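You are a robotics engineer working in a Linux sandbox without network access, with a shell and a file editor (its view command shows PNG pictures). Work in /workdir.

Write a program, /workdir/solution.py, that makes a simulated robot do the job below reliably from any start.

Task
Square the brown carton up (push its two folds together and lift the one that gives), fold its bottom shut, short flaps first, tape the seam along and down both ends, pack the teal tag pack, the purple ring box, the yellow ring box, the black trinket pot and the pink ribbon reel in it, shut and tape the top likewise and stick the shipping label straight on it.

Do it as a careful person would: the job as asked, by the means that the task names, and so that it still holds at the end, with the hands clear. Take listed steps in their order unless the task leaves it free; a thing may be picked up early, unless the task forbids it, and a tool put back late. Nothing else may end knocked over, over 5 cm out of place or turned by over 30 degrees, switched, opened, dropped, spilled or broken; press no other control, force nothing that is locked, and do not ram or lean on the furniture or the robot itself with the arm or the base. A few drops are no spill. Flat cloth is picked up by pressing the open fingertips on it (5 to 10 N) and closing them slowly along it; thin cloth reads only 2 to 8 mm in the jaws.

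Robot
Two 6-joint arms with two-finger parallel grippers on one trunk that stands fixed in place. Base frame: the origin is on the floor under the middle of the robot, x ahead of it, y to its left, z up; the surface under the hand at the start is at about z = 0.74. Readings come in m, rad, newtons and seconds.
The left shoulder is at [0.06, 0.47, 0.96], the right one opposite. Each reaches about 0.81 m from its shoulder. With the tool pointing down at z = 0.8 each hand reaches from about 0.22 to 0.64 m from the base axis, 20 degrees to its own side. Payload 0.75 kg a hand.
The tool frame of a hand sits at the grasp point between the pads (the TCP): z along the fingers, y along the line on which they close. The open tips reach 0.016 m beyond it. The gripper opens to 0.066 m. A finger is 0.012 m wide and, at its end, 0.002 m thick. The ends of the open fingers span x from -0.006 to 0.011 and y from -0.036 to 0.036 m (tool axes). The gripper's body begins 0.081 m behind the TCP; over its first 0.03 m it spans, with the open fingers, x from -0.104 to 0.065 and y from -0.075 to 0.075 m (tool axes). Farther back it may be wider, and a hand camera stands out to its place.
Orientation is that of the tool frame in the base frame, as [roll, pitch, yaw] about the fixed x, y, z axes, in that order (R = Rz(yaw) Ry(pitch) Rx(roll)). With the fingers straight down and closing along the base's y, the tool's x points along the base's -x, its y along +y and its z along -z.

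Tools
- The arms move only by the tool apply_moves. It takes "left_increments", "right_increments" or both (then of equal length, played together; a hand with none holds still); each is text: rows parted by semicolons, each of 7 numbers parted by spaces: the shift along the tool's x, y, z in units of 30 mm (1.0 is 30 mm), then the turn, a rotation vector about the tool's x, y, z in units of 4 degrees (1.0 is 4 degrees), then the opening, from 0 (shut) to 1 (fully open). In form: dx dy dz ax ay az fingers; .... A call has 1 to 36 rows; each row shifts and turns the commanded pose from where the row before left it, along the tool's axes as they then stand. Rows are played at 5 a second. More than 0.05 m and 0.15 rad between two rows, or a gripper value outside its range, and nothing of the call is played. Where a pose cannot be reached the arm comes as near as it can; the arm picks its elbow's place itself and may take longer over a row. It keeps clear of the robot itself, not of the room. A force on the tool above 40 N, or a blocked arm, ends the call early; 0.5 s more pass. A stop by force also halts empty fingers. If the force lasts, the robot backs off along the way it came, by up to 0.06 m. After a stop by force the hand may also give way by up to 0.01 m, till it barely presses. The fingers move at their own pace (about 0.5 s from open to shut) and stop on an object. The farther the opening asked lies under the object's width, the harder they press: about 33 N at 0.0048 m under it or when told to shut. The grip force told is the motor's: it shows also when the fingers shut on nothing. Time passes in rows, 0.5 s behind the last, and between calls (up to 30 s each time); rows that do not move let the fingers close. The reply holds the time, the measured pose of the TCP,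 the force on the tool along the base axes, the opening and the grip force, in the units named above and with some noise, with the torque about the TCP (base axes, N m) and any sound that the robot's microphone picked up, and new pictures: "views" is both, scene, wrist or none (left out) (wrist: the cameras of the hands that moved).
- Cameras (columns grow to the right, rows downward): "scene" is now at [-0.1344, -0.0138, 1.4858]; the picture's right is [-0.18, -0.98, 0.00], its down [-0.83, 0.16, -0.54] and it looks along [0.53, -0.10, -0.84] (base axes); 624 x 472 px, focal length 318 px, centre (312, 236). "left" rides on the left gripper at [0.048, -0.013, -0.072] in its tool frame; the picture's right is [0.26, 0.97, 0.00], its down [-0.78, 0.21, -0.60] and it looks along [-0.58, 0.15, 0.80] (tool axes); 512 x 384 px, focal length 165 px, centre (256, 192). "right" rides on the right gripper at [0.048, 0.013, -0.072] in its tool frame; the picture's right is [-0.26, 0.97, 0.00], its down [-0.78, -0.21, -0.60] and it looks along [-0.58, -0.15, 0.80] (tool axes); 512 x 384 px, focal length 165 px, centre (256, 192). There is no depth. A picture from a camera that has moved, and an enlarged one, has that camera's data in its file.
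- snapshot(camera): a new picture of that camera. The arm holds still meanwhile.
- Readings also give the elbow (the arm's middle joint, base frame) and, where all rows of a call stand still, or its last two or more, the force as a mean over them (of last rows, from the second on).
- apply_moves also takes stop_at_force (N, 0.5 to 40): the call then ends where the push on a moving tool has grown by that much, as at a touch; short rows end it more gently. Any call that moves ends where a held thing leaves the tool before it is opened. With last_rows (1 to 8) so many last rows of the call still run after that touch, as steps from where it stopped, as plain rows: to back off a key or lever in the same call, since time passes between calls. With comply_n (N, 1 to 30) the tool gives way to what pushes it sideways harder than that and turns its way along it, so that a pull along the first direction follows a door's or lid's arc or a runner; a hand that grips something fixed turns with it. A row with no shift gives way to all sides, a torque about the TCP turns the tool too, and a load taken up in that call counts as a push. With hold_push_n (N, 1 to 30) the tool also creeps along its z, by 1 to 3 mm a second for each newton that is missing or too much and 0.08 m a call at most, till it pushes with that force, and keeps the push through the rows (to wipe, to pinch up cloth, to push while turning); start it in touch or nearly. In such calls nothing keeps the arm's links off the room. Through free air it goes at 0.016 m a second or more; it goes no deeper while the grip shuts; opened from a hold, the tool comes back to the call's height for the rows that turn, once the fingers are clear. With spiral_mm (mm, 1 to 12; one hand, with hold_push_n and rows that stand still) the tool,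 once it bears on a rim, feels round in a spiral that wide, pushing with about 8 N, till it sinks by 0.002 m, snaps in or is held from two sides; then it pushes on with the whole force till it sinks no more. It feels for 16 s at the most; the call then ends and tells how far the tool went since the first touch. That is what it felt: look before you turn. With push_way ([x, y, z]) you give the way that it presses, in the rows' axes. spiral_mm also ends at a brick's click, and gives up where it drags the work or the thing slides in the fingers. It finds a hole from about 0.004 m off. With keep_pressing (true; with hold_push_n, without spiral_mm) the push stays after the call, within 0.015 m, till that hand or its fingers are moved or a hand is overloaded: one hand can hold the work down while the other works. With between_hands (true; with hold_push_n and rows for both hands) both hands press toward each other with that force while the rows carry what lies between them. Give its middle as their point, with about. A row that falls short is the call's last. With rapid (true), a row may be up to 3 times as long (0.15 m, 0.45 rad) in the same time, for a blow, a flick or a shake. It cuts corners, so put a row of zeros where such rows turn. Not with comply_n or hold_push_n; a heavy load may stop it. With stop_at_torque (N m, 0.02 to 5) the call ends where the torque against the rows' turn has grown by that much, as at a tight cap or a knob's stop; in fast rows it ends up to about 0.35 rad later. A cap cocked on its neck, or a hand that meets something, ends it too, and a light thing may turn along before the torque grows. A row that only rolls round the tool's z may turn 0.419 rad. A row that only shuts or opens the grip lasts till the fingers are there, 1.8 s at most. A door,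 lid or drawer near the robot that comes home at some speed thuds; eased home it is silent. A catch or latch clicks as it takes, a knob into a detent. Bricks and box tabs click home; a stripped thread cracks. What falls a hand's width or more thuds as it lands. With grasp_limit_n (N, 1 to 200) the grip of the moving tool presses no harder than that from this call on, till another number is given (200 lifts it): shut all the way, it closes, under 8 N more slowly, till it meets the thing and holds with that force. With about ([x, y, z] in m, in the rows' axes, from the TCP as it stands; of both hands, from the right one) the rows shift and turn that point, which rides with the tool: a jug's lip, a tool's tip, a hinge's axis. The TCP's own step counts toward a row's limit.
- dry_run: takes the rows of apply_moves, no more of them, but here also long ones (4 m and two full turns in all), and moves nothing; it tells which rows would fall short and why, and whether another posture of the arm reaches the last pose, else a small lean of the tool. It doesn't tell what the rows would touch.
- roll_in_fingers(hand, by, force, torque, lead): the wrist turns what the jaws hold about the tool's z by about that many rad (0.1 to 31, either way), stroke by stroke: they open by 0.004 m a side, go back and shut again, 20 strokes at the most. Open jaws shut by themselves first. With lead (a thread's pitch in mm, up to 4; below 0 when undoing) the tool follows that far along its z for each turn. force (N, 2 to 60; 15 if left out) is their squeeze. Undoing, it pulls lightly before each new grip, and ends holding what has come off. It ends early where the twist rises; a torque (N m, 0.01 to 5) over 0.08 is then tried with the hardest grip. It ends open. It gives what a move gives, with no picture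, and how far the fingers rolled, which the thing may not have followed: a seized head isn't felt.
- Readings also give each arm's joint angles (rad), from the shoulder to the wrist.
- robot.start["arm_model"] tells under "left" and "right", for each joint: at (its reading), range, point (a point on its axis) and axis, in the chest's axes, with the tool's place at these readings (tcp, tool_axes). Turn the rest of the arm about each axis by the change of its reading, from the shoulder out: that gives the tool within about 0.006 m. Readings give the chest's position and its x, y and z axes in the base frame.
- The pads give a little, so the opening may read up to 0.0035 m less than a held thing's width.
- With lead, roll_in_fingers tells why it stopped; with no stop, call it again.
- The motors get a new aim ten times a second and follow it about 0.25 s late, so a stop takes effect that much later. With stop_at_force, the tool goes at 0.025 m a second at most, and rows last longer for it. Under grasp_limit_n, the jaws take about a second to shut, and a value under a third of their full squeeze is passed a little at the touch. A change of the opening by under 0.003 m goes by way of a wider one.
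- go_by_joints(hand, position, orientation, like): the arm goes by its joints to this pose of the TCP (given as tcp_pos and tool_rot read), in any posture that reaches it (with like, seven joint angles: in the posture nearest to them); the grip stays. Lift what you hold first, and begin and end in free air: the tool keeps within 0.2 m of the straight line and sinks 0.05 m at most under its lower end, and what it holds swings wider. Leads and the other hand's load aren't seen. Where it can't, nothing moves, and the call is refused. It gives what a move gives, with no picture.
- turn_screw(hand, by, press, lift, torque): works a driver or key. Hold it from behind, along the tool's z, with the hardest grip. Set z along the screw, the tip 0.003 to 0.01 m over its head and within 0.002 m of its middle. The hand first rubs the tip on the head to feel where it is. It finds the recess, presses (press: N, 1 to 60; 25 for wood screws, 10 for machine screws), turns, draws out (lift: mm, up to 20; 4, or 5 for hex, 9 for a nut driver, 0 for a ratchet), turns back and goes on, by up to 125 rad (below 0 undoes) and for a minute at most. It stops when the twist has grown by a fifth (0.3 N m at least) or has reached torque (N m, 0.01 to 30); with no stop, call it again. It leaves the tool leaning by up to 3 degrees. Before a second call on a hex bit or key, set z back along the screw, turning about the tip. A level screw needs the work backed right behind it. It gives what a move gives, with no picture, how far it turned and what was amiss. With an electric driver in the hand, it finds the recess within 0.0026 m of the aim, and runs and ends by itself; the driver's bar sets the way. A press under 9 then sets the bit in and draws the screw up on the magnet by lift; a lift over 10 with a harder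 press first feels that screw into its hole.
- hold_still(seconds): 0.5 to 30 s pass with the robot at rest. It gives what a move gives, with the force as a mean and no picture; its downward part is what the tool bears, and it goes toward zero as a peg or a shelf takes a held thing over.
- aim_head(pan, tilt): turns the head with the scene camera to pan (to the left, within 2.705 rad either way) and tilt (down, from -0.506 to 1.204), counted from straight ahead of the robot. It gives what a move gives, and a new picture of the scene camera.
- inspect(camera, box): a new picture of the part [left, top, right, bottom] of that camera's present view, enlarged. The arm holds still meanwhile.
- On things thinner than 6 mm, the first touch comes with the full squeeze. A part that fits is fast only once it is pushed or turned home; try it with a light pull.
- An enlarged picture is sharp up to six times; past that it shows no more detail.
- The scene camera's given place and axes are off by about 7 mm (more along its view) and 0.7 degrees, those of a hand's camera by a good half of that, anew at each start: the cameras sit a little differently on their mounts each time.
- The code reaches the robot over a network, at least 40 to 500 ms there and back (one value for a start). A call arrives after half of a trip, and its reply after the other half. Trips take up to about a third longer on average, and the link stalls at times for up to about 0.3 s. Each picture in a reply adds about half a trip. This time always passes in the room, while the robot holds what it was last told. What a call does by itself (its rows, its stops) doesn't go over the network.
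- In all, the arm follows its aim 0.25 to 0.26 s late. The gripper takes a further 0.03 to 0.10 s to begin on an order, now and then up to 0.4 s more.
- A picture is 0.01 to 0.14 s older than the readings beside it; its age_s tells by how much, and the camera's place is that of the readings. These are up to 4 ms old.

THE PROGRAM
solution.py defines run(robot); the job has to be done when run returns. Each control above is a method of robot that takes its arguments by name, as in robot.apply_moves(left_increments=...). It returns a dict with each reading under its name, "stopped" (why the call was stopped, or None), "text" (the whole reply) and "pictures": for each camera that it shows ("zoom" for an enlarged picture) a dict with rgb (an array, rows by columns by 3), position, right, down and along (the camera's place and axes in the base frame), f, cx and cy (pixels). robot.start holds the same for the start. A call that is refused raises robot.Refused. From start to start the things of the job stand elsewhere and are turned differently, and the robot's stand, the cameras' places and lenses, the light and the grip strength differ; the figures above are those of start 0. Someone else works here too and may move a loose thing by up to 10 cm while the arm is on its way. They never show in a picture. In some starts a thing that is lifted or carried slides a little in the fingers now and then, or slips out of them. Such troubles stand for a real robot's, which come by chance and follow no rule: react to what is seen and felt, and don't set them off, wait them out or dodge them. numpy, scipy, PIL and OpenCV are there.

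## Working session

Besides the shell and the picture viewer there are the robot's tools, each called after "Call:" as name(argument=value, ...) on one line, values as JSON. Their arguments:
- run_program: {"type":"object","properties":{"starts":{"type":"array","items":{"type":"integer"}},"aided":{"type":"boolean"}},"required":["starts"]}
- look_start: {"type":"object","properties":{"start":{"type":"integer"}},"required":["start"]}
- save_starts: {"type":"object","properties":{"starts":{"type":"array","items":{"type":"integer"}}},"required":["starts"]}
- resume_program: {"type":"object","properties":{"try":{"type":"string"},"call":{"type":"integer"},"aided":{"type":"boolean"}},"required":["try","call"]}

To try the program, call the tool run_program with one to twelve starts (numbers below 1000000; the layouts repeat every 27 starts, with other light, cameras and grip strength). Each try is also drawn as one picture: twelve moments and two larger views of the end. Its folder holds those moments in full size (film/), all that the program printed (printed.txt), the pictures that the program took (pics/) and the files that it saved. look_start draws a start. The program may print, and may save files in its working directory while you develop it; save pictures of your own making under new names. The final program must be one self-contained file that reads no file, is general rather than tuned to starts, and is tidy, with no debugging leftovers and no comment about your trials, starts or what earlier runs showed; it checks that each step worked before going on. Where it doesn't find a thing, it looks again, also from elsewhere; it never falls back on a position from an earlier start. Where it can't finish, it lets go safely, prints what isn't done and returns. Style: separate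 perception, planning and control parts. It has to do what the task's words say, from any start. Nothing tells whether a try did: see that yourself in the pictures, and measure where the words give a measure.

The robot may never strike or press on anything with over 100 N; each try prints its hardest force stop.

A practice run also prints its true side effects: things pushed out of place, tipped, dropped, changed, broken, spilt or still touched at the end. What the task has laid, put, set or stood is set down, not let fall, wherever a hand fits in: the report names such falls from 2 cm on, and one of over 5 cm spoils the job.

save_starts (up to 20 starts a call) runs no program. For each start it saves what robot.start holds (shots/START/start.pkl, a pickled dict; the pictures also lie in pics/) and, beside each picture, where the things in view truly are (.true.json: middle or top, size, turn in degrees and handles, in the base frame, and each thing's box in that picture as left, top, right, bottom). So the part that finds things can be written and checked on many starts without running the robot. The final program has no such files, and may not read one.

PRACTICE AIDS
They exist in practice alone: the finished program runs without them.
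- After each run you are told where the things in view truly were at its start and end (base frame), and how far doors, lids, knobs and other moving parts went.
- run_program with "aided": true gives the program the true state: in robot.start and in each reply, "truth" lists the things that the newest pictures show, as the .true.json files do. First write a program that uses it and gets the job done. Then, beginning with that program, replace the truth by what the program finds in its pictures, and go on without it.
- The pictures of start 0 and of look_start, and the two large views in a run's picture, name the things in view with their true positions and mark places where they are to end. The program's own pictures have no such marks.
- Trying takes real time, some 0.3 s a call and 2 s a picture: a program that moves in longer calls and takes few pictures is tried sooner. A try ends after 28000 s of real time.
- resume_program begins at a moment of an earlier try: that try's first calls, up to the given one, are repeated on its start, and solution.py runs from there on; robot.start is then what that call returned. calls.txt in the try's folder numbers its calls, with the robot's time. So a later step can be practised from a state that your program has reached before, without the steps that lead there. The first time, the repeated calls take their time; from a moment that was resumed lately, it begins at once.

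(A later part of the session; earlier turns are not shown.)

```bash
cd /workdir && sed -n 420,700p src/p_job.py
```

```text
        return False

    def crease_short_flaps(self):
        """Fold the short flaps far in, so that they stay half shut."""
        d, mouth = self.driver, self.carton.mouth
        starts = both(lambda hand: -40) if self.carton.stance == 'upright' else {'left': 0, 'right': min(0, self.carton.far)}

        def push(hand, angle, out=0.0, up=0.0):
            lean = np.interp(angle, (0, 60, 135), vec(32, 23, 15) + 6 * self.places.stretch if hand == 'left' else (32, 23, 21))
            return short_flap_push(mouth, hand, angle, 1, lean, out, up)

        d.glide(both(lambda hand: [push(hand, starts[hand], 0.028, 0.05).shifted(back * (Z + SIDE[hand] * Y)) for back in (0.05, 0)]), opening=SHUT)
        self.confirm_carton()
        d.go(both(lambda hand: push(hand, starts[hand], 0.028)))
        d.move(both(lambda hand: [push(hand, angle) for angle in (starts[hand], 0, 20, 40, 60, 80, 100, 115, 127)]), speed=0.08, rest=45)
        self.show('creased')  # DEV
        self.creased = max(d.left.lag, d.right.lag) < 0.02
        d.move(both(lambda hand: [push(hand, angle) for angle in (105, 85, 65, 45)]), speed=0.08)
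        d.go(both(lambda hand: push(hand, 20, up=0.055)))
        self.carton = self.carton.but(near=62, far=62)
        self.clear_off()

    def fold(self):
        """Shut the short flaps, then the long ones, and leave the left hand holding them down."""
        d, carton, mouth = self.driver, self.carton, self.carton.mouth
        self.creased = False
        starts = both(lambda hand: min(55, getattr(carton, hand) - 12))
        outside = both(lambda hand: [long_flap_push(mouth, hand, starts[hand], 0.04, 0.09), long_flap_push(mouth, hand, starts[hand], 0.03)])

        def close(hand, force):
            stages = [starts[hand], *(angle for angle in (40, 62, 82, 90) if angle > starts[hand])]
            for first, last in zip(stages, stages[1:]):
                arc = [long_flap_push(mouth, hand, angle) for angle in np.linspace(first, last, 2 + int(last - first) // 15)]
                d.move({hand: arc}, speed=0.06, rest=1, push={hand: -force * (last == 90) * Z})
                self.show('closed %d' % last, [hand])  # DEV
                if d.arms[hand].lag > 0.015:
                    raise Trouble('the %s flap does not go down' % hand)

        if carton.left < 35:
            d.glide({'left': outside['left'], 'right': [wedge(mouth, 0.11), wedge(mouth, 0.06)]}, opening=OPEN)
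            self.confirm_carton()
            d.go({'left': outside['left'][1], 'right': wedge(mouth, 0.035)})
            self.wedge_short_flaps()
            close('left', 14)
            d.grip('right', 0.02)
            d.go({'right': wedge(mouth, 0.1)})
        else:
            d.glide({'left': outside['left']}, opening=OPEN)
            self.confirm_carton()
            close('left', 14)
        self.carton = carton.but(left=90, near=95, far=95)
        d.glide({'right': outside['right']}, opening=OPEN)
        d.go({'right': outside['right'][1]})
        close('right', 12)
        self.carton = self.carton.but(right=90)
        d.go({'left': [long_flap_push(mouth, 'left', 70), long_flap_push(mouth, 'left', 45), long_flap_push(mouth, 'left', 35, up=0.035),
                       long_flap_push(mouth, 'left', 35, up=0.035).shifted(-0.07 * X)]})
        d.glide({'left': d.left.nearest(straddle(mouth, 0.07))})
        self.bear_down(straddle(mouth, 0))
        d.go({'right': long_flap_push(mouth, 'right', 90, 0.05, 0.06)})
        self.park(['right'])
        self.show('straddled', ['left'])  # DEV
        picture = self.eyes.zoom(mouth.p, 0.2)
        self.carton = carton_now(picture, self.carton.but(shear=90))
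        self.told(self.carton, 0)  # DEV
        if d.left.lag > 0.012 or find_carton(picture, [self.carton], 0.005, 0.02)[0].right < 75:
            raise Trouble('the long flaps do not stay shut')

    def wedge_short_flaps(self):
        """Take both short flaps down by their edges. Edges that have slid up the fingers force these together."""
        d = self.driver
        for along, least_width in ((0, 0.041), (-0.002, 0.041), (0.002, 0.041), (0, 0.034)):
            mouth = self.carton.mouth.shifted(along * X)
            d.go({'right': (wedge(mouth, 0.035), OPEN)}, rest=2)
            d.move({'right': (wedge(mouth, -0.003), 0.06)}, speed=0.04)
            for up, opening in ((-0.005, 0.06), (-0.016, 0.053), (-0.028, 0.047)):
                d.move({'right': (wedge(mouth, up), opening)}, speed=0.03, rest=1, push={'right': -8 * Z})
            self.show('wedged', ['right'])  # DEV
            if d.right.width > least_width and d.right.pose.p[2] < d.right.aim.p[2] - 0.002:
                return
            d.grip('right', 0.02)
            d.go({'right': wedge(mouth, 0.035)}, speed=0.06)
        raise Trouble('the short flaps do not go down')

    def bear_down(self, pose):
        """Hold the carton down with the left hand."""
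        self.driver.move({'left': pose}, speed=0.06)
        self.driver.move({'left': pose}, push={'left': -22 * Z})

    def take_gun(self):
        """Pick the gun up by its handle, loosely at first, so that it sinks against the hand and can slip no further."""
        d, model = self.driver, ARMS['right']
        self.gun_stowed = False
        for _ in range(4):
            seen = self.see(GUN, self.gun.p, 0.12, ['right'])
            self.gun, q = seen, gun_pick(seen)
            high = model.carried(q, vec(-0.02, 0, 0.13))
            d.glide({'right': [np.r_[high[:4], max(high[4], 0.3), high[5]], high, model.carried(q, vec(-0.01, 0, 0.05))]}, opening=OPEN)
            now, quality = GUN.find(self.eyes.look('right'), self.gun.p, 0.12)
            if quality < 0.4 or now.gap(self.gun)[0] < 0.012 and now.gap(self.gun)[1] < rad(8):
                d.glide({'right': q}, speed=0.06)
                if 0.018 < d.grip('right', SHUT, grasp_limit_n=9) < 0.027:
                    break
                d.grip('right', OPEN, grasp_limit_n=200)
            self.clear_off(['right'])
        else:
            raise Trouble('the tape gun cannot be gripped')
        self.roller = Roller(d, self.eyes)
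        d.glide({'right': [model.carried(q, up * Z) for up in (0.06, 0.12)]}, speed=0.05)
        d.grip('right', SHUT, grasp_limit_n=200)
        d.call('hold_still', seconds=1)
        self.roller.hold = self.roller.look()

    def put_gun_back(self, aside=0 * Z):
        d, model = self.driver, ARMS['right']
        if d.right.width > 0.015:
            self.gun, self.gun_aside = self.gun.shifted(aside - self.gun_aside), aside
            q = gun_pick(self.gun @ Pose(-GUN_CREEP * X))
            if d.right.aim.gap(model.tool(q))[0] > 0.16:
                if self.carton.mouth.local(d.right.aim.at(self.roller.hold.p))[1] > -0.1:
                    self.roller.lift_off()
                self.clear_off(['left'])
                ready = model.solve(self.roller.tool_for(gun_ready(self.carton.mouth)))
                d.glide({'right': [model.carried((d.right.posture + ready) / 2, 0.05 * (X + Z)), ready, model.carried(q, 0.17 * Z)]})
            d.glide({'right': model.carried(q, 0.1 * Z)})
            d.glide({'right': [model.carried(q, up * Z) for up in (0.05, 0.001)]}, speed=0.04)
            self.show('gun down', ['right'])  # DEV
            if d.right.pose.gap(model.tool(q))[0] > 0.025:
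                raise Trouble('the tape gun does not go down on the table')
            self.gun_stowed = d.right.width > 0.015
        self.roller = None
        d.right.carry()
        d.grip('right', 0.05, grasp_limit_n=200)
        self.clear_off()

    def stow_gun(self):
        """If the tape gun has been dropped, lay it back in its place. Says whether it's there already."""
        if self.gun_stowed:
            return True
        d, home, gun = self.driver, self.gun.shifted(-self.gun_aside), self.see_fallen_gun()
        self.gun, self.gun_aside = home, np.zeros(3)
        shift, angle = (gun @ GUN_LYING.inv()).gap(home)
        print('  stow', round(shift, 3), round(deg(angle)), T('red tape gun'))  # DEV
        self.gun_stowed = shift < 0.025 and angle < rad(12)
        if not self.gun_stowed:
            q, poses = gun_fetch(gun, home, BASE_PLATE + self.carton.figure)
            d.glide({'right': [ARMS['right'].carried(q, 0.1 * Z), q]}, opening=OPEN)
            d.go({'right': poses[1]}, speed=0.06)
            if not 0.018 < d.grip('right', SHUT, grasp_limit_n=10) < 0.027:
                raise Trouble('the tape gun is not in the fingers')
            self.fetching(poses)  # DEV
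            d.move({'right': poses[2:]}, speed=0.08, rest=1)
            d.grip('right', OPEN, grasp_limit_n=200)
            self.clear_off(['right'])
        return self.gun_stowed

    def see_fallen_gun(self):
        centre = vec(0.52, -0.4, TABLE)
        for picture in self.views(centre, 0.36):
            gun, quality = fallen_gun(picture, centre, 0.4)
            if quality > 0.36:
                handle = gun.at(HANDLE_MIDDLE)
                gun, quality = fallen_gun(self.eyes.zoom(gun.at(HUB), 0.22), handle, 0.07)
                if quality > 0.42:
                    return gun
        raise Trouble('the tape gun is not to be seen')

    def tape(self):
        """Lay one strip up the far end, along the seam and down the near end, and cut it there.

        Tape is heard to rip off the roll as it's laid, but for a strip's beginning; where it isn't, the roller presses harder.
        """
        d, model, mouth = self.driver, ARMS['right'], self.carton.mouth
        if gun_room(mouth) < 0.03:
            raise Trouble('the far end is out of the tape gun\'s reach')
        self.take_gun()
        roller = self.roller
        d.glide({'right': [model.carried(gun_pick(self.gun), 0.17 * Z), model.solve(roller.tool_for(gun_ready(mouth)))]})
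        self.mark('gun')  # DEV

        def fly(spots):
            for spot in spots:
                roller.roll(gun_pose(mouth, *spot))

        def lay(spots, force, boosts=(1, 1.15, 1.3)):
            for spot in spots:
                any(roller.press(gun_pose(mouth, *spot), boost * mouth.R @ force) for boost in boosts)

        beyond = gun_pose(mouth, 0.145, 0.025, 20)
        d.go({'right': [roller.tool_for(gun) for gun in (beyond.shifted(vec(0, -0.1, 0.01)), beyond, gun_pose(mouth, 0.14, -0.02, 12))]})
        fly([(0.138, -0.044, 5), (0.128, *UP_FAR_END[0][1:])])
        lay(UP_FAR_END[:1], -5.5 * X, [1])
        lay(UP_FAR_END[1:], -6 * X)
        mouth = mouth.shifted(roller.depth)
        fly(ROUND_FAR_CORNER)
        lay(ALONG_SEAM[:2], -6.5 * Z)
        d.go({'left': [straddle(mouth, 0.05), straddle(mouth, 0.07).shifted(vec(-0.03, 0.12, 0))]})
        self.park(['left'])
        lay(ALONG_SEAM[2:5], -6.5 * Z)
        d.glide({'left': [top_pin(mouth, 0.12).shifted(0.15 * Y), top_pin(mouth, 0.07).shifted(0.05 * Y)]})
        d.go({'left': top_pin(mouth, 0.02)})
        self.bear_down(top_pin(mouth, 0))
        lay(ALONG_SEAM[5:], -6.5 * Z)
        self.mark('edge')  # DEV
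        fly(ROUND_NEAR_CORNER)
        lay(DOWN_NEAR_END, 6 * X)
        x, z, _ = DOWN_NEAR_END[-1]
        any('snap' in roller.roll(gun_pose(mouth, x, z, lean), mouth.R @ (4 * X)) for lean in (47, 41, 36, 32))
        roller.roll(gun_pose(mouth, x - 0.02, z, 45))
        d.go({'right': roller.tool_for(gun_pose(mouth, -0.165, -0.02, 52))}, speed=0.05)
        self.put_gun_back()
        self.carton = self.carton.but(left=90, right=90)

    def is_taped(self):
        """Look for the tape on the seam and the near end, and with the right hand's camera on the far end."""
        mouth = self.carton.mouth
        picture = self.eyes.zoom(mouth.at(0, 0, -0.02), 0.13)
        shares = {name: tape_share(picture, mouth, name) for name in ('seam', 'near end')}
        self.driver.glide({'right': [far_end_view(mouth).shifted(vec(-0.04, -0.06, 0.08)), far_end_view(mouth)]}, opening=OPEN)
        shares['far end'] = tape_share(self.eyes.look('right'), mouth, 'far end')
        self.clear_off(['right'])
        print('  shares', shares)  # DEV
        bare = [name for name, share in shares.items() if share < 0.85]
        if bare:
            print('The tape has gaps on the %s.' % ' and the '.join(bare))
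        return not bare

    # ---- Turning the carton over and packing it ----

    def turn_over(self):
        if not self.stow_gun():
            return False
        shut = self.carton.but(left=90, near=90, right=90, far=90)
        stances = [shut.but(stance='upended'), shut.but(stance='on end'), Carton('upright', shut.x, shut.y, shut.yaw)]
        carton = self.see_carton(*(other for other in stances if other.stance != shut.stance))
        if carton.stance == 'upright':
            return True
        if carton.stance == 'upended':
            self.carry(stances[1], 0 * Z, -50, 60, 0.06)
        else:
            self.carry(stances[2], vec(-0.025, 0, 0.03), -65, 52, 0.03)
        return False

    def carry(self, goal, spot, pitch, lean, lift):
        """Clasp the carton at a spot off its middle and set it on the closing place, pitched away to its next stance if the goal has that."""
        d, goal = self.driver, goal.at(self.places.closing[goal.stance])
        start, end = (Pose(carton.walls.p, carton.place.R) for carton in (self.carton, goal))
        swing = 0 if goal.stance == self.carton.stance else 90

        def hands(frame, share, gap=0.0):
            return both(lambda hand: clasp(frame @ Pose(turn(Y, rad(share * swing)) @ spot), hand, pitch + share * swing, gap, lean))

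        def aloft(share):
            between = start.toward(end, share)
            return hands(Pose((*between.p[:2], start.p[2] + lift), between.R), share)

        beside = hands(start, 0, 0.04)
        way = both(lambda hand: [aloft(share)[hand] for share in np.linspace(0, 1, 7)])
        d.glide(both(lambda hand: [ARMS[hand].start_for([beside[hand].shifted(up * (Z + 0.5 * SIDE[hand] * Y)), *way[hand]]) for up in (0.1, 0)]),
                opening=OPEN)
        self.confirm_carton()
        press = both(lambda hand: -7 * SIDE[hand] * start.R[:, 1])
        d.go(hands(start, 0, 0.012))
        d.move(hands(start, 0), speed=0.04)
        d.move(hands(start, 0), push=press, rest=1)
        d.move(aloft(0), push=press, speed=0.08)
        d.move(way, push=press)
        self.carton = goal
        d.move(hands(end.shifted(0.002 * Z), 1), push=press, speed=0.06, rest=1)
        d.go(hands(end, 1, 0.03), speed=0.08)
        d.go({hand: pose.shifted(0.12 * Z) for hand, pose in hands(end, 1, 0.05).items()})
        self.clear_off()

    def open_top(self):
        carton = self.see_carton()
        if max(carton.near, carton.far) > -15 and carton.is_at(self.closing, 0.025, 8):
            self.spread_short_flaps()
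        elif max(carton.near, carton.far) > -15:
            self.pinch()
            self.set_down(self.closing, 0.006)
        elif max(carton.left, carton.right) > -38:
```

```bash
cd /workdir && sed -n 700,960p src/p_job.py
```

```text
        elif max(carton.left, carton.right) > -38:
            self.pinch()
            self.splay(self.places.packing, left=106)
        else:
            return True
        return False

    def spread_short_flaps(self):
        d, mouth = self.driver, self.carton.mouth.shifted(-0.002 * Z)

        def push(hand, angle, out=0.0, up=0.0):
            return short_flap_push(mouth, hand, angle, -1, 24 + 5 * self.places.stretch * (hand == 'left'), out, up)

        d.glide(both(lambda hand: push(hand, 0, -0.017, 0.065)), opening=SHUT)
        self.confirm_carton()
        d.go(both(lambda hand: push(hand, 0, -0.017)))
        d.move(both(lambda hand: [push(hand, angle) for angle in (0, -20, -40, -60, -75)]), speed=0.08, rest=5)
        d.move(both(lambda hand: [push(hand, angle) for angle in (-55, -35, -15)]), speed=0.08)
        d.go(both(lambda hand: push(hand, 0, up=0.075)))
        self.carton = self.carton.but(near=-28, far=-32)
        self.clear_off()

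    def pack(self, good):
        """The right hand packs; what it cannot take from where it stands, the left hand sets before it."""
        frame = self.see_good(good)
        carton = self.see_carton()
        if not carton.is_at(self.places.packing, 0.03, 10):
            self.pinch()
            self.set_down(self.places.packing, 0.006)
            return False
        lean = math.copysign(15, SLOTS[good.name][1])
        pick = best_pick('right', good, frame, {lean: way_into(carton, good, lean)}, self.obstacles(good))
        if pick:
            return self.put_in(good, *pick)
        if not (self.move_good(good, self.places.relays) or self.slide_good(good) or self.make_room(good)):
            raise Trouble('no hand can get at the %s' % good.name)
        return False

    def see_good(self, good):
        self.goods[good.name] = self.see(good, self.goods[good.name].p, 0.13)
        return self.goods[good.name]

    def others(self, good):
        return [other for other in GOODS if other is not good and other.name in self.goods]

    def surroundings(self, but=None):
        """The goods, the label's feeder and the robot's own base."""
        return sum((other.body.placed(self.goods[other.name]) for other in self.others(but)), BASE_PLATE + FEEDER.placed(self.label))

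    def obstacles(self, good):
        return self.surroundings(good) + self.carton.figure

    def slide_good(self, good):
        """Slide a flat good under the left hand's finger tips to where they have room around it. Says whether that was done."""
        d, frame, obstacles = self.driver, self.goods[good.name], self.obstacles(good)
        ways = ways_down(good, self.places.relays[0], obstacles)
        goal = good.height < 0.6 * good.width and slide_goal(good, frame, ways, obstacles, self.floor)
        if goal:
            print('  slide', (goal.p - frame.p).round(3))  # DEV
            d.glide({'left': [good_pin(frame, good, up) for up in (0.16, 0.08)]}, opening=OPEN)
            self.confirm_good('left', good)
            d.grip('left', 0.016)
            d.go({'left': good_pin(frame, good, 0.012)}, speed=0.06)
            d.move({'left': good_pin(frame, good)}, speed=0.04)
            for place in (frame, goal):
                d.move({'left': good_pin(place, good)}, speed=0.04, rest=1, push={'left': -4 * Z})
                self.show('slid', ['left'])  # DEV
            self.goods[good.name] = goal
            d.go({'left': good_pin(goal, good, 0.07)})
            self.clear_off(['left'])
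        return bool(goal)

    def make_room(self, good):
        """Set one of the good's nearest neighbours on a spare spot. Says whether that was done."""
        frame = self.goods[good.name]
        for other in sorted(self.others(good), key=lambda other: self.see_good(other).gap(frame)[0])[:2]:
            obstacles = self.obstacles(other)
            spots = [spot for spot in self.places.spare if spot.gap(frame)[0] > 0.1]
            if self.move_good(other, sorted(spots, key=lambda spot: -obstacles.distance(other.body.placed(spot).lines[:, 0]))):
                return True
        return False

    def move_good(self, good, spots):
        """With the left hand, set the good on the first of the spots that is free. Says whether that was done."""
        d, frame, obstacles = self.driver, self.goods[good.name], self.obstacles(good)
        for spot in spots:
            ways = ways_down(good, spot, obstacles) if spot.gap(frame)[0] > 0.02 else {}
            pick = best_pick('left', good, frame, ways, obstacles)
            if pick:
                grip, way = pick
                self.take('left', good, grip, transfer(grip, way))
                d.go({'left': way[:2]})
                self.check_grip()
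                d.move({'left': way[2]}, speed=0.05)
                self.let_go(spot, OPEN)
                d.go({'left': way[0]})
                self.clear_off(['left'])
                return True
        return False

    def take(self, hand, good, grip, then):
        """Grip the good, after a last look from just over it, and draw it up."""
        d, model = self.driver, ARMS[hand]
        q = model.start_for([over(grip, 0.09), grip, *then])
        d.glide({hand: [model.carried(q, 0.08 * Z), q]}, opening=good.opening)
        d.go({hand: over(grip, 0.05)})
        self.confirm_good(hand, good)
        d.go({hand: grip}, speed=0.06)
        d.grip(hand, SHUT)
        self.held = hand, good, grip
        self.check_grip()
        d.go({hand: over(grip, 0.09)})
        self.check_grip()

    def confirm_good(self, hand, good):
        """With the hand about to touch the good, make sure that it's still where it was seen."""
        frame = self.goods[good.name]
        seen_twice = self.doubted is not None and self.doubted.gap(frame)[0] < 0.005
        if not good.is_at(self.eyes.look(hand), frame, 0.012, 0.3 if seen_twice else good.plain_fit):
            self.doubted = frame
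            raise Trouble('the %s is no longer where it was seen' % good.name)

    def is_gripped(self):
        hand, good, _ = self.held
        return -0.007 < self.driver.arms[hand].width - good.width < 0.003

    def check_grip(self):
        if not self.is_gripped():
            raise Trouble('the %s is not in the fingers' % self.held[1].name)

    def let_go(self, frame, opening):
        hand, good, _ = self.held
        self.goods[good.name], self.held = frame, None
        self.driver.grip(hand, opening)

    def put_good_back(self):
        """Set the held good down where it was taken; if it has slipped out, it's to be looked for under the hand."""
        d, (hand, good, grip) = self.driver, self.held
        arm = d.arms[hand]
        print('  BACK', hand, good.name, arm.width, arm.pose, T(good.name))  # DEV
        if arm.width < 0.01:
            return self.let_go(level(*arm.pose.p[:2], 0), good.opening)
        if np.linalg.norm((arm.aim.p - grip.p)[:2]) > 0.03:
            d.go({hand: arm.aim.shifted(max(0, (0.95 if hand == 'right' else 0.86) - arm.aim.p[2]) * Z)})
            d.glide({hand: arm.nearest(over(grip, 0.09))})
        d.move({hand: grip}, speed=0.06)
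        self.let_go(self.goods[good.name], OPEN)

    def put_in(self, good, grip, way):
        d, model = self.driver, ARMS['right']
        self.take('right', good, grip, [])
        d.glide({'right': [model.carried(d.right.posture, (way[0].p[2] - d.right.aim.p[2]) * Z), model.start_for(way)]})
        d.go({'right': way[1]})
        self.check_grip()
        d.move({'right': way[2:]}, speed=0.05)
        self.show('set', ['right'])  # DEV
        slot = self.carton.place @ Pose((*SLOTS[good.name][:2], 0.008))
        self.let_go(slot, d.right.width + 0.009)
        d.go({'right': way[1]})
        inside = good.is_at(self.eyes.look('right'), slot, 0.025, 0.28)
        d.go({'right': way[0]})
        self.park(['right'])
        if not inside:
            raise Trouble('the %s is not seen in the carton' % good.name)
        del self.goods[good.name]
        return True

    # ---- The label ----

    def stick_label(self):
        carton = self.see_carton()
        goal = carton.mouth @ LABEL_SPOT
        picture = self.eyes.zoom(goal.p, 0.15)
        label, quality = LABEL.find(picture, goal.p, 0.05, lambda point: goal.p[2])
        if self.peeled:
            self.driver.glide({'left': ARMS['left'].start_for([label_held(goal, 36, up=0.1), label_held(goal, 0)])})
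            self.lay_label()
        elif quality > 0.4 and self.pressed and label_shade(picture, label) < 0.25:
            askew = abs(deg(wrap(label.yaw - goal.yaw, math.pi)))
            print('The label lies %.0f degrees askew, %.0f mm from its spot.' % (askew, 1000 * label.gap(goal)[0]))
            return askew < 8
        elif quality > 0.4:
            self.press_label(Pose(label.p, goal.R))
        elif not carton.is_at(self.closing, 0.04, 15):
            self.carry(carton, 0 * Z, -10, 60, 0.02)
        else:
            self.take_label()
            self.lay_label()
        return False

    def take_label(self):
        """Pinch the end that stands out from the feeder and draw the label off."""
        d = self.driver
        label = self.label = self.see(LABEL, self.label.p, 0.12)
        grip = label_nip(label)
        course = [*(grip.backed(0.07).shifted(up * Z) for up in (0.1, 0.03)), grip, label_held(self.carton.mouth @ LABEL_SPOT, 0)]
        d.glide({'left': ARMS['left'].chain(course)[:2]}, opening=0.024)
        d.go({'left': grip.backed(0.055).shifted(-0.01 * Z)})
        now, quality = LABEL.find(self.eyes.zoom(label.p, 0.1), label.p, 0.02, lambda point: label.p[2])
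        if quality < 0.3 or now.gap(label)[0] > 0.012:
            raise Trouble('the label is no longer where it was seen')
        d.go({'left': grip.backed(0.03).shifted(-0.008 * Z)}, speed=0.06)
        d.go({'left': grip}, speed=0.04)
        self.show('at label', ['left'])  # DEV
        d.move({'left': [(label_nip(label, 0, 0.002), 0.01), (label_held(label, 0), SHUT)]}, speed=0.03, rest=3)
        self.show('pinched', ['left']); print('  ', T('shipping label'))  # DEV
        self.peeled = True
        d.go({'left': [label_nip(label, 0.02, 0.018), label_nip(label, 0.04, 0.07), label_nip(label, 0.1, 0.12)]}, speed=0.05)
        now, quality = LABEL.find(self.eyes.zoom(label.p, 0.1), label.p, 0.02, lambda point: label.p[2])
        if quality > 0.6 and now.gap(label)[0] < 0.008:
            self.peeled = False
            raise Trouble('the label is still on the feeder')

    def lay_label(self):
        """Lay the label flat from its far edge on, and draw the fingers from under it while the other hand holds it."""
        d, goal = self.driver, self.carton.mouth @ LABEL_SPOT
        d.go({'left': label_held(goal, 36, up=0.05)})
        d.glide({'right': label_press(goal, 0.05, 0.13).shifted(-0.06 * Y)}, opening=0.04)
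        self.confirm_carton()
        self.snap('hanging')  # DEV
        d.go({'left': label_held(goal, 36, up=0.012)}, speed=0.06)
        d.move({'left': [label_held(goal, droop, 37 - droop / 2) for droop in (34, 26, 18, 10, 2, -3)]}, speed=0.03, rest=1)
        self.snap('laid')  # DEV
        d.go({'right': label_press(goal, 0.035, 0.02)})
        d.move({'right': label_press(goal, 0.035)}, speed=0.04)
        d.move({'right': label_press(goal, 0.035)}, push={'right': -8 * Z}, rest=2)
        self.peeled = False
        opened = d.left.aim.shifted(0.006 * d.left.aim.R[:, 1])
        d.move({'left': (opened, 0.012)}, speed=0.02, rest=2)
        self.snap('opened')  # DEV
        d.go({'left': [opened.shifted(goal.R @ vec(-back, 0, up)) for back, up in ((0.024, 0.002), (0.04, 0.025), (0.05, 0.06))]}, speed=0.04)
        self.snap('withdrawn')  # DEV
        self.clear_off(['left'])
        self.press_label(goal)

    def press_label(self, label):
        """Dab the label down all over; rubbing would drag the carton along."""
        d = self.driver
        if not d.right.push.any():
            d.glide({'right': [label_press(label, 0.046, up) for up in (0.12, 0.05)]})
        for opening, along in ((0.02, np.linspace(0.046, -0.046, 5)), (0.054, np.linspace(-0.046, 0.046, 5))):
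            for x in along:
                d.go({'right': [d.right.aim.shifted(0.012 * Z), (label_press(label, x, 0.012), opening)]}, rest=1)
                d.move({'right': label_press(label, x)}, speed=0.04)
                d.move({'right': label_press(label, x)}, push={'right': -8 * Z}, rest=1)
            self.snap('pressed')  # DEV
        d.go({'right': d.right.aim.shifted(0.02 * Z)})
        self.pressed = True
        self.clear_off()


def run(robot):
    job = Job(robot)
    steps = job.steps()
    for k, (name, step, rounds) in enumerate(steps):
        if not job.persist(step, rounds):
            print('Not done: %s.' % '; '.join(name for name, _, _ in steps[k:]))
            break
    else:
        print('The carton is packed, taped and labelled.')
    job.withdraw()
```

```bash
cd /workdir && cat src/b_control.py src/n_gun.py
```

```text
# ======================================================================================
# Control: absolute moves on top of the robot's incremental rows
# ======================================================================================

class Arm:
    """One arm's state: where it is meant to be and what its motors were last told."""

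    PLAY = vec(0.005, 0.011, 0.0085, 0.004, 0.0035, 0.006)  # how far each joint trails, by friction
    STIFFNESS = vec(80, 250, 250, 50, 80, 30)  # N m / rad
    PUSH_STEP = 4.0  # N a row

    def __init__(self, hand, reading):
        self.hand, self.model = hand, ARMS[hand]
        self.offsets = np.zeros(6)  # true joint angles less their readings
        self.lead = np.zeros(6)
        self.push = np.zeros(3)  # the force that the tool is to exert
        self.strain = np.zeros(6)  # what the joints are told beyond their place for that force
        self.opening = OPEN
        self.carry()
        self.read(reading)
        self.anchor(1.0, self.joints)

    def carry(self, weight=0.0, centre=(0, 0, 0), contact=(0, 0, 0)):
        """Tell what is held: its weight, and where it has its centre and touches the work (tool frame)."""
        self.weight, self.centre, self.contact = weight, centre, contact

    def read(self, reading):
        self.read_joints = self.model.from_reading(reading[self.hand + '_joint angles'])
        self.width = reading[self.hand + '_gripper_width']
        self.force = np.array(reading[self.hand + '_ft_force'])  # DEV

    @property
    def joints(self):
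        return self.read_joints + self.offsets

    @property
    def pose(self):
        return self.model.tool(self.joints)

    @property
    def aim(self):
        return self.model.tool(self.posture)

    @property
    def lag(self):
        """How far the tool stands from where it is meant to be."""
        return self.pose.gap(self.aim)[0]

    def nearest(self, pose):
        """The posture for the pose that the joints have the shortest way to, or None."""
        return min((q for q in self.model.postures(pose) if self.model.margin(q) > 0),
                   key=lambda q: np.abs(q - self.posture).sum(), default=None)

    def anchor(self, share, posture=None):
        """Take it that the present command stands for a posture this much nearer to the measured one."""
        posture = self.posture if posture is None else posture
        self.posture = self.model.solve(self.model.tool(posture).toward(self.pose, share), self.joints)
        if self.posture is None:
            self.posture = self.joints
        self.command = self.model.tool(self.told(self.posture))

    def told(self, posture):
        """The joint angles that the motors have to be told for a posture."""
        return posture - self.offsets + self.lead + self.strain

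    def halt(self):
        """Take it that the motors are told to stay where they are, as after a stop."""
        self.lead, self.strain, self.push = np.zeros(6), np.zeros(6), np.zeros(3)
        self.anchor(1.0)

    def set_offsets(self, offsets):
        self.posture, self.offsets = self.posture + offsets - self.offsets, offsets

    def plan(self, poses):
        """The postures along the poses; raises where one is out of reach.

        Where the wrist comes nearly straight, the joints go evenly from the posture before to the one after.
        """
        postures, skipped = [self.posture], 0
        for k, pose in enumerate(poses):
            last = postures[-1]
            q = self.model.solve(pose, last)
            if q is not None and abs(q[4]) < self.model.STRAIGHT and k < len(poses) - 1:
                skipped += 1
                continue
            if q is None or self.model.margin(q) < min(0, self.model.margin(self.posture)):
                raise Trouble('the %s hand cannot reach %s' % (self.hand, pose))
            postures += [last + (q - last) * (i + 1) / (skipped + 1) for i in range(skipped + 1)]
            skipped = 0
        return postures[1:]

    def route(self, points):
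        """The legs (see ArmModel.legs) through poses or postures; raises where one is out of reach."""
        legs = [(self.posture, False)]
        for goal in self.model.chain(points) if isinstance(points[0], Pose) else points:
            if goal is None or self.model.margin(goal) < min(0, self.model.margin(self.posture)):
                raise Trouble('the %s hand cannot reach %s' % (self.hand, points[-1]))
            legs += self.model.legs(legs[-1][0], goal)
        return legs[1:]

    def row(self, posture, opening, push):
        """The increment that takes the arm to the posture, each joint led by its play."""
        self.lead = np.clip(self.lead + 8 * (posture - self.posture), -self.PLAY, self.PLAY)
        change = push - self.push
        self.push = self.push + change * min(1.0, self.PUSH_STEP / max(np.linalg.norm(change), 1e-9))
        self.strain = sum(self.model.torques(posture, force, point) / self.STIFFNESS
                          for force, point in ((self.push, self.contact), (self.weight * Z, self.centre)))
        step = self.command.inv() @ self.model.tool(self.told(posture))
        shift, angle = Pose().gap(step)
        step = Pose().toward(step, 1 / max(1, shift / 0.049, angle / 0.147))
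        self.posture, self.command, self.opening = posture, self.command @ step, opening
        values = [*(step.p / 0.03), *(rotvec(step.R) / rad(4)), np.clip(opening / OPEN, 0, 1)]
        return ' '.join('%.4f' % v for v in values)


class Driver:
    """Plays paths of true, absolute tool poses with one or both arms. A move that is stopped raises Trouble."""

    ROW_TIME, MAX_ROWS = 0.2, 36
    JOINT_STEP = 0.18  # rad; the most that a joint turns in a row
    ASTRAY = 0.07  # m; no contact holds a hand that far from its aim

    def __init__(self, robot):
        self.robot = robot
        self.arms = {hand: Arm(hand, robot.start) for hand in HANDS}
        self.left, self.right = self.arms['left'], self.arms['right']
        self.heard = ''  # the sounds of the last move
        self.reading = robot.start  # DEV

    def call(self, name, **arguments):
        try:
            reply = getattr(self.robot, name)(**arguments)
        except self.robot.Refused as refusal:
            raise Trouble('%s was refused: %s' % (name, refusal))
        if 'left_joint angles' in reply:
            self.reading = reply  # DEV
            for arm in self.arms.values():
                arm.read(reply)
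        return reply

    def play(self, paths, free=(), **options):
        """Play {hand: [(posture, opening, push), ...]}, one a row.

        The hands in `free` touch nothing at the end, so their miss there corrects later commands.
        """
        easing = max((math.ceil(np.linalg.norm(self.arms[hand].push) / Arm.PUSH_STEP) for hand in free), default=0)
        paths = {hand: [(self.arms[hand].posture, self.arms[hand].opening, path[0][2])] * easing + path
                 for hand, path in paths.items()}
        count = max(max(len(path), math.ceil(np.linalg.norm(path[-1][2] - self.arms[hand].push) / Arm.PUSH_STEP))
                    for hand, path in paths.items())
        self.heard = ''
        for first in range(0, count, self.MAX_ROWS):
            rows = range(first, min(count, first + self.MAX_ROWS))
            texts = {hand + '_increments': '; '.join(self.arms[hand].row(*path[min(k, len(path) - 1)]) for k in rows)
                     for hand, path in paths.items()}
            reply = self.call('apply_moves', views='none', **texts, **options)
            self.heard += ''.join(line for line in reply['text'].splitlines() if line.startswith('heard'))
            astray = 'out of reach' in reply['text'] or any(self.arms[hand].lag > self.ASTRAY for hand in paths)
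            if astray or reply['stopped']: print('  ASTRAY #%d' % DEV['n'], rows, {h: (self.arms[h].posture.round(2), self.arms[h].joints.round(2), self.arms[h].pose.p.round(3), self.arms[h].force) for h in paths}, [l for l in reply['text'].splitlines() if 'reach' in l], [f.name + str(f.lineno) for f in __import__('traceback').extract_stack()[-5:-1]])  # DEV
            if reply['stopped'] or astray:
                for hand in paths:
                    self.arms[hand].halt()
                raise Trouble('a move ended early: %s' % (reply['stopped'] or 'the arm did not follow'))
        for hand in free:
            arm = self.arms[hand]
            if arm.lag > 0.018: print('  MISS', hand, round(arm.lag, 3), arm.aim.p, arm.pose.p)  # DEV
            arm.anchor(0.6 if arm.lag < 0.02 else 1.0)

    def move(self, goals, speed=0.12, spin=0.55, rest=0, push=None, **options):
        """Move the hands in step along straight legs: {hand: pose or [pose or (pose, opening), ...]}."""
        legs = {}
        for hand, points in goals.items():
            opening, legs[hand] = self.arms[hand].opening, []
            for point in points if isinstance(points, list) else [points]:
                pose, opening = point if isinstance(point, tuple) else (point, opening)
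                legs[hand].append((pose, opening))
        steps = {hand: [] for hand in goals}
        last = {hand: self.arms[hand].aim for hand in goals}
        for k in range(max(len(leg) for leg in legs.values())):
            now = {hand: leg[min(k, len(leg) - 1)] for hand, leg in legs.items()}
            gaps = [last[hand].gap(pose) for hand, (pose, _) in now.items()]
            rows = max(1, *(math.ceil(max(d / speed, a / spin) / self.ROW_TIME - 1e-6) for d, a in gaps))
            for hand, (pose, opening) in now.items():
                steps[hand] += [(last[hand].toward(pose, (i + 1) / rows), opening) for i in range(rows)]
                last[hand] = pose
        plans = {hand: [self.arms[hand].posture, *self.arms[hand].plan([pose for pose, _ in path])] for hand, path in steps.items()}
        swings = np.max([np.abs(np.diff(plan, axis=0)).max(1) for plan in plans.values()], 0)
        shares = [(k, (i + 1) / parts) for k, parts in enumerate(1 + (swings // self.JOINT_STEP).astype(int)) for i in range(parts)]
        self.play({hand: [(plan[k] + (plan[k + 1] - plan[k]) * share, steps[hand][k][1], (push or {}).get(hand, np.zeros(3)))
                          for k, share in shares + shares[-1:] * rest] for hand, plan in plans.items()}, **options)

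    def go(self, goals, **options):
        """Like move, for paths that end in free air."""
        self.move(goals, free=tuple(goals), **options)

    def grip(self, hand, width, **options):
        arm = self.arms[hand]
        self.play({hand: [(arm.posture, width, arm.push)]}, **options)
        return arm.width

    def glide(self, goals, speed=0.17, spin=0.55, opening=None):
        """Go through free air along straight lines in joint space: {hand: pose, posture or a list of them}."""
        routes = {hand: self.arms[hand].route(points if isinstance(points, list) else [points]) for hand, points in goals.items()}
        while any(routes.values()):
            paths = {}
            for hand, route in routes.items():
                arm = self.arms[hand]
                if route and route[0][1]:
                    self.swing(hand, route.pop(0)[0])
                width = arm.opening if opening is None else opening[hand] if isinstance(opening, dict) else opening
                q = arm.posture
                while route and not route[0][1]:
                    stop = route.pop(0)[0]
                    fine = [arm.model.tool(q + (stop - q) * s) for s in np.linspace(0, 1, 21)]
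                    seconds = 20 * max(max(d / speed, a / spin) for d, a in map(Pose.gap, fine, fine[1:]))
                    rows = max(1, math.ceil(max(seconds, np.abs(stop - q).max() / (2 * spin)) / self.ROW_TIME))
                    paths.setdefault(hand, []).extend((q + (stop - q) * (i + 1) / rows, width, np.zeros(3)) for i in range(rows))
                    q = stop
            self.play(paths, free=tuple(paths))

    def swing(self, hand, posture):
        """Go to a posture by the robot's own joint move, which unlike rows can take the wrist through the straight."""
        arm = self.arms[hand]
        joints = arm.told(posture)
        pose = arm.model.tool(joints)
        reply = self.call('go_by_joints', hand=hand, position=pose.p.tolist(), like=arm.model.to_reading(joints),
                          orientation=Rotation.from_matrix(pose.R).as_euler('xyz').tolist())
        if reply['stopped']:
            arm.halt()
            raise Trouble('a move ended early: %s' % reply['stopped'])
        arm.anchor(1.0)
class Roller:
    """Guides the roller of the tape gun in the right hand.

    Pressed, the gun gives in the fingers and the arm trails, so the hand's camera checks on it after every move.
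    """

    def __init__(self, driver, eyes):
        self.driver, self.eyes, self.arm = driver, eyes, driver.right
        self.hold = GUN_HELD  # the gun's frame in the tool's, when it touches nothing
        self.give = np.zeros(3)  # how far the pressed roller has given way from there
        self.trim = np.zeros(3)  # how far the arm trails its aim at the roller
        self.depth = np.zeros(3)  # how far the face that it presses on lies from where it's expected
        self.arm.carry(GUN_WEIGHT, self.hold.at(GUN_CENTRE), self.hold.p)

    def look(self):
        """The gun's frame in the tool's."""
        for _ in range(2):
            seen, quality = gun_in_hand(self.eyes.look('right'), self.arm.pose)
            self.quality = quality  # DEV
            if quality > 0.42 and 0.018 < self.arm.width < 0.028:
                return seen
        raise Trouble('the tape gun does not sit right in the hand')

    def tool_for(self, gun):
        return gun.shifted(self.trim + self.depth) @ self.hold.shifted(self.give).inv()

    def roll(self, gun, force=0 * Z):
        """Take the gun to a pose, pressing its roller on with the force. Returns the sounds that it made."""
        self.give, self.depth = self.give * force.any(), self.depth * force.any()
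        self.driver.move({'right': self.tool_for(gun)}, speed=0.04, push={'right': force})
        seen = self.look()
        miss = self.arm.aim.at(seen.p) - self.arm.pose.at(seen.p) - self.trim
        if force.any():
            way = unit(force)
            self.give = seen.p - self.hold.p
            self.depth = way * np.clip((self.arm.pose.at(seen.p) - gun.p) @ way, -0.008, 0.008)
            miss -= way * (miss @ way)
        else:
            self.hold = seen
        self.trim = np.clip(self.trim + 0.7 * miss, -0.015, 0.015)
        self.told_roll(gun, force, seen)  # DEV
        return self.driver.heard

    def press(self, gun, force):
        """Press until tape is heard to come off the roll, which is returned, or until the gun gives no further."""
        for _ in range(4):
            given = self.give
            if 'rip' in self.roll(gun, force):
                return True
            if np.linalg.norm(self.give - given) < 0.003:
                break
        return False

    def lift_off(self):
        """Draw the gun off what it presses on, and out to the right."""
        away = -0.015 * unit(self.arm.push) if self.arm.push.any() else 0 * Z
        free = self.arm.model.tool(self.arm.model.carried(self.arm.posture, self.arm.aim.R @ self.give + away))
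        self.give, self.depth = np.zeros((2, 3))
        self.driver.go({'right': [free, free.shifted(vec(0, -0.14, 0.04))]}, speed=0.05)
```

```bash
cd /workdir && grep -n "crack" -B12 -A6 runs/090_start28/log.txt | cut -c1-220 | head -60; grep -n "grasp_limit_n\|\.grip(" src/*.py | cut -c1-170
```

```text
189-  purple [ 0.309 -0.214  0.748] 5 q0.44 c0.00 err [8. 5.]
190-   off [0. 1. 0.]
191-== step 8 call 413 t 743 
192-  yellow [0.365 0.112 0.748] -89 q0.63 c0.23 err [3. 5.]
193-  SEE upright 0.366 -0.253 0 sh93 fl [-58 -32 -53 -36] q0.63 | err [4. 6. 2.] btf=-54 ltf=-26 bw=93 lw=87 lbf=90 bbf=90 rtf=-34 ftf=-56
194-  yellow [0.365 0.114 0.748] -89 q0.53 c0.00 err [3. 7.]
195-   off [-2.  0.  0.]
196-== step 8 call 426 t 766 
197-  yellow [ 0.322 -0.018  0.74 ] -0 q0.64 c0.15 err [2. 5.]
198-  SEE upright 0.366 -0.253 0 sh93 fl [-58 -32 -53 -36] q0.63 | err [4. 6. 2.] btf=-54 ltf=-26 bw=93 lw=87 lbf=90 bbf=90 rtf=-34 ftf=-56
199-  yellow [ 0.319 -0.017  0.74 ] 0 q0.51 c0.00 err [-1.  6.]
200-   off [-3.  0.  0.]
201:  #433 heard: crack
202:  TEXT #433 heard: crack
203-  [set] r e[0. 1. 0.] F[ 1. -0.  1.] w45.0 lbf=90 lw=87 bw=93 bbf=90 fbf=90 ltf=-26 btf=-54 rbf=90
204-  yellow [ 0.312 -0.295  0.748] 3 q0.46 c0.00 err [6. 2.]
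205-   off [-0. -1.  0.]
206-== step 9 call 442 t 793 
207-  black [0.451 0.212 0.748] -0 q0.55 c0.58 err [2. 4.]
208-  SEE upright 0.366 -0.253 -0 sh93 fl [-58 -25 -53 -37] q0.61 | err [4. 7. 2.] btf=-54 ltf=-26 bw=93 lw=87 lbf=90 bbf=90 rtf=-34 ftf=-56
src/p_job.py:77:                        self.driver.grip(hand, min(OPEN, max(0.035, arm.width + 0.012)))
src/p_job.py:464:            d.grip('right', 0.02)
src/p_job.py:500:            d.grip('right', 0.02)
src/p_job.py:521:                if 0.018 < d.grip('right', SHUT, grasp_limit_n=9) < 0.027:
src/p_job.py:523:                d.grip('right', OPEN, grasp_limit_n=200)
src/p_job.py:529:        d.grip('right', SHUT, grasp_limit_n=200)
src/p_job.py:552:        d.grip('right', 0.05, grasp_limit_n=200)
src/p_job.py:568:            if not 0.018 < d.grip('right', SHUT, grasp_limit_n=10) < 0.027:
src/p_job.py:572:            d.grip('right', OPEN, grasp_limit_n=200)
src/p_job.py:761:            d.grip('left', 0.016)
src/p_job.py:808:        d.grip(hand, SHUT)
src/p_job.py:833:        self.driver.grip(hand, opening)
```

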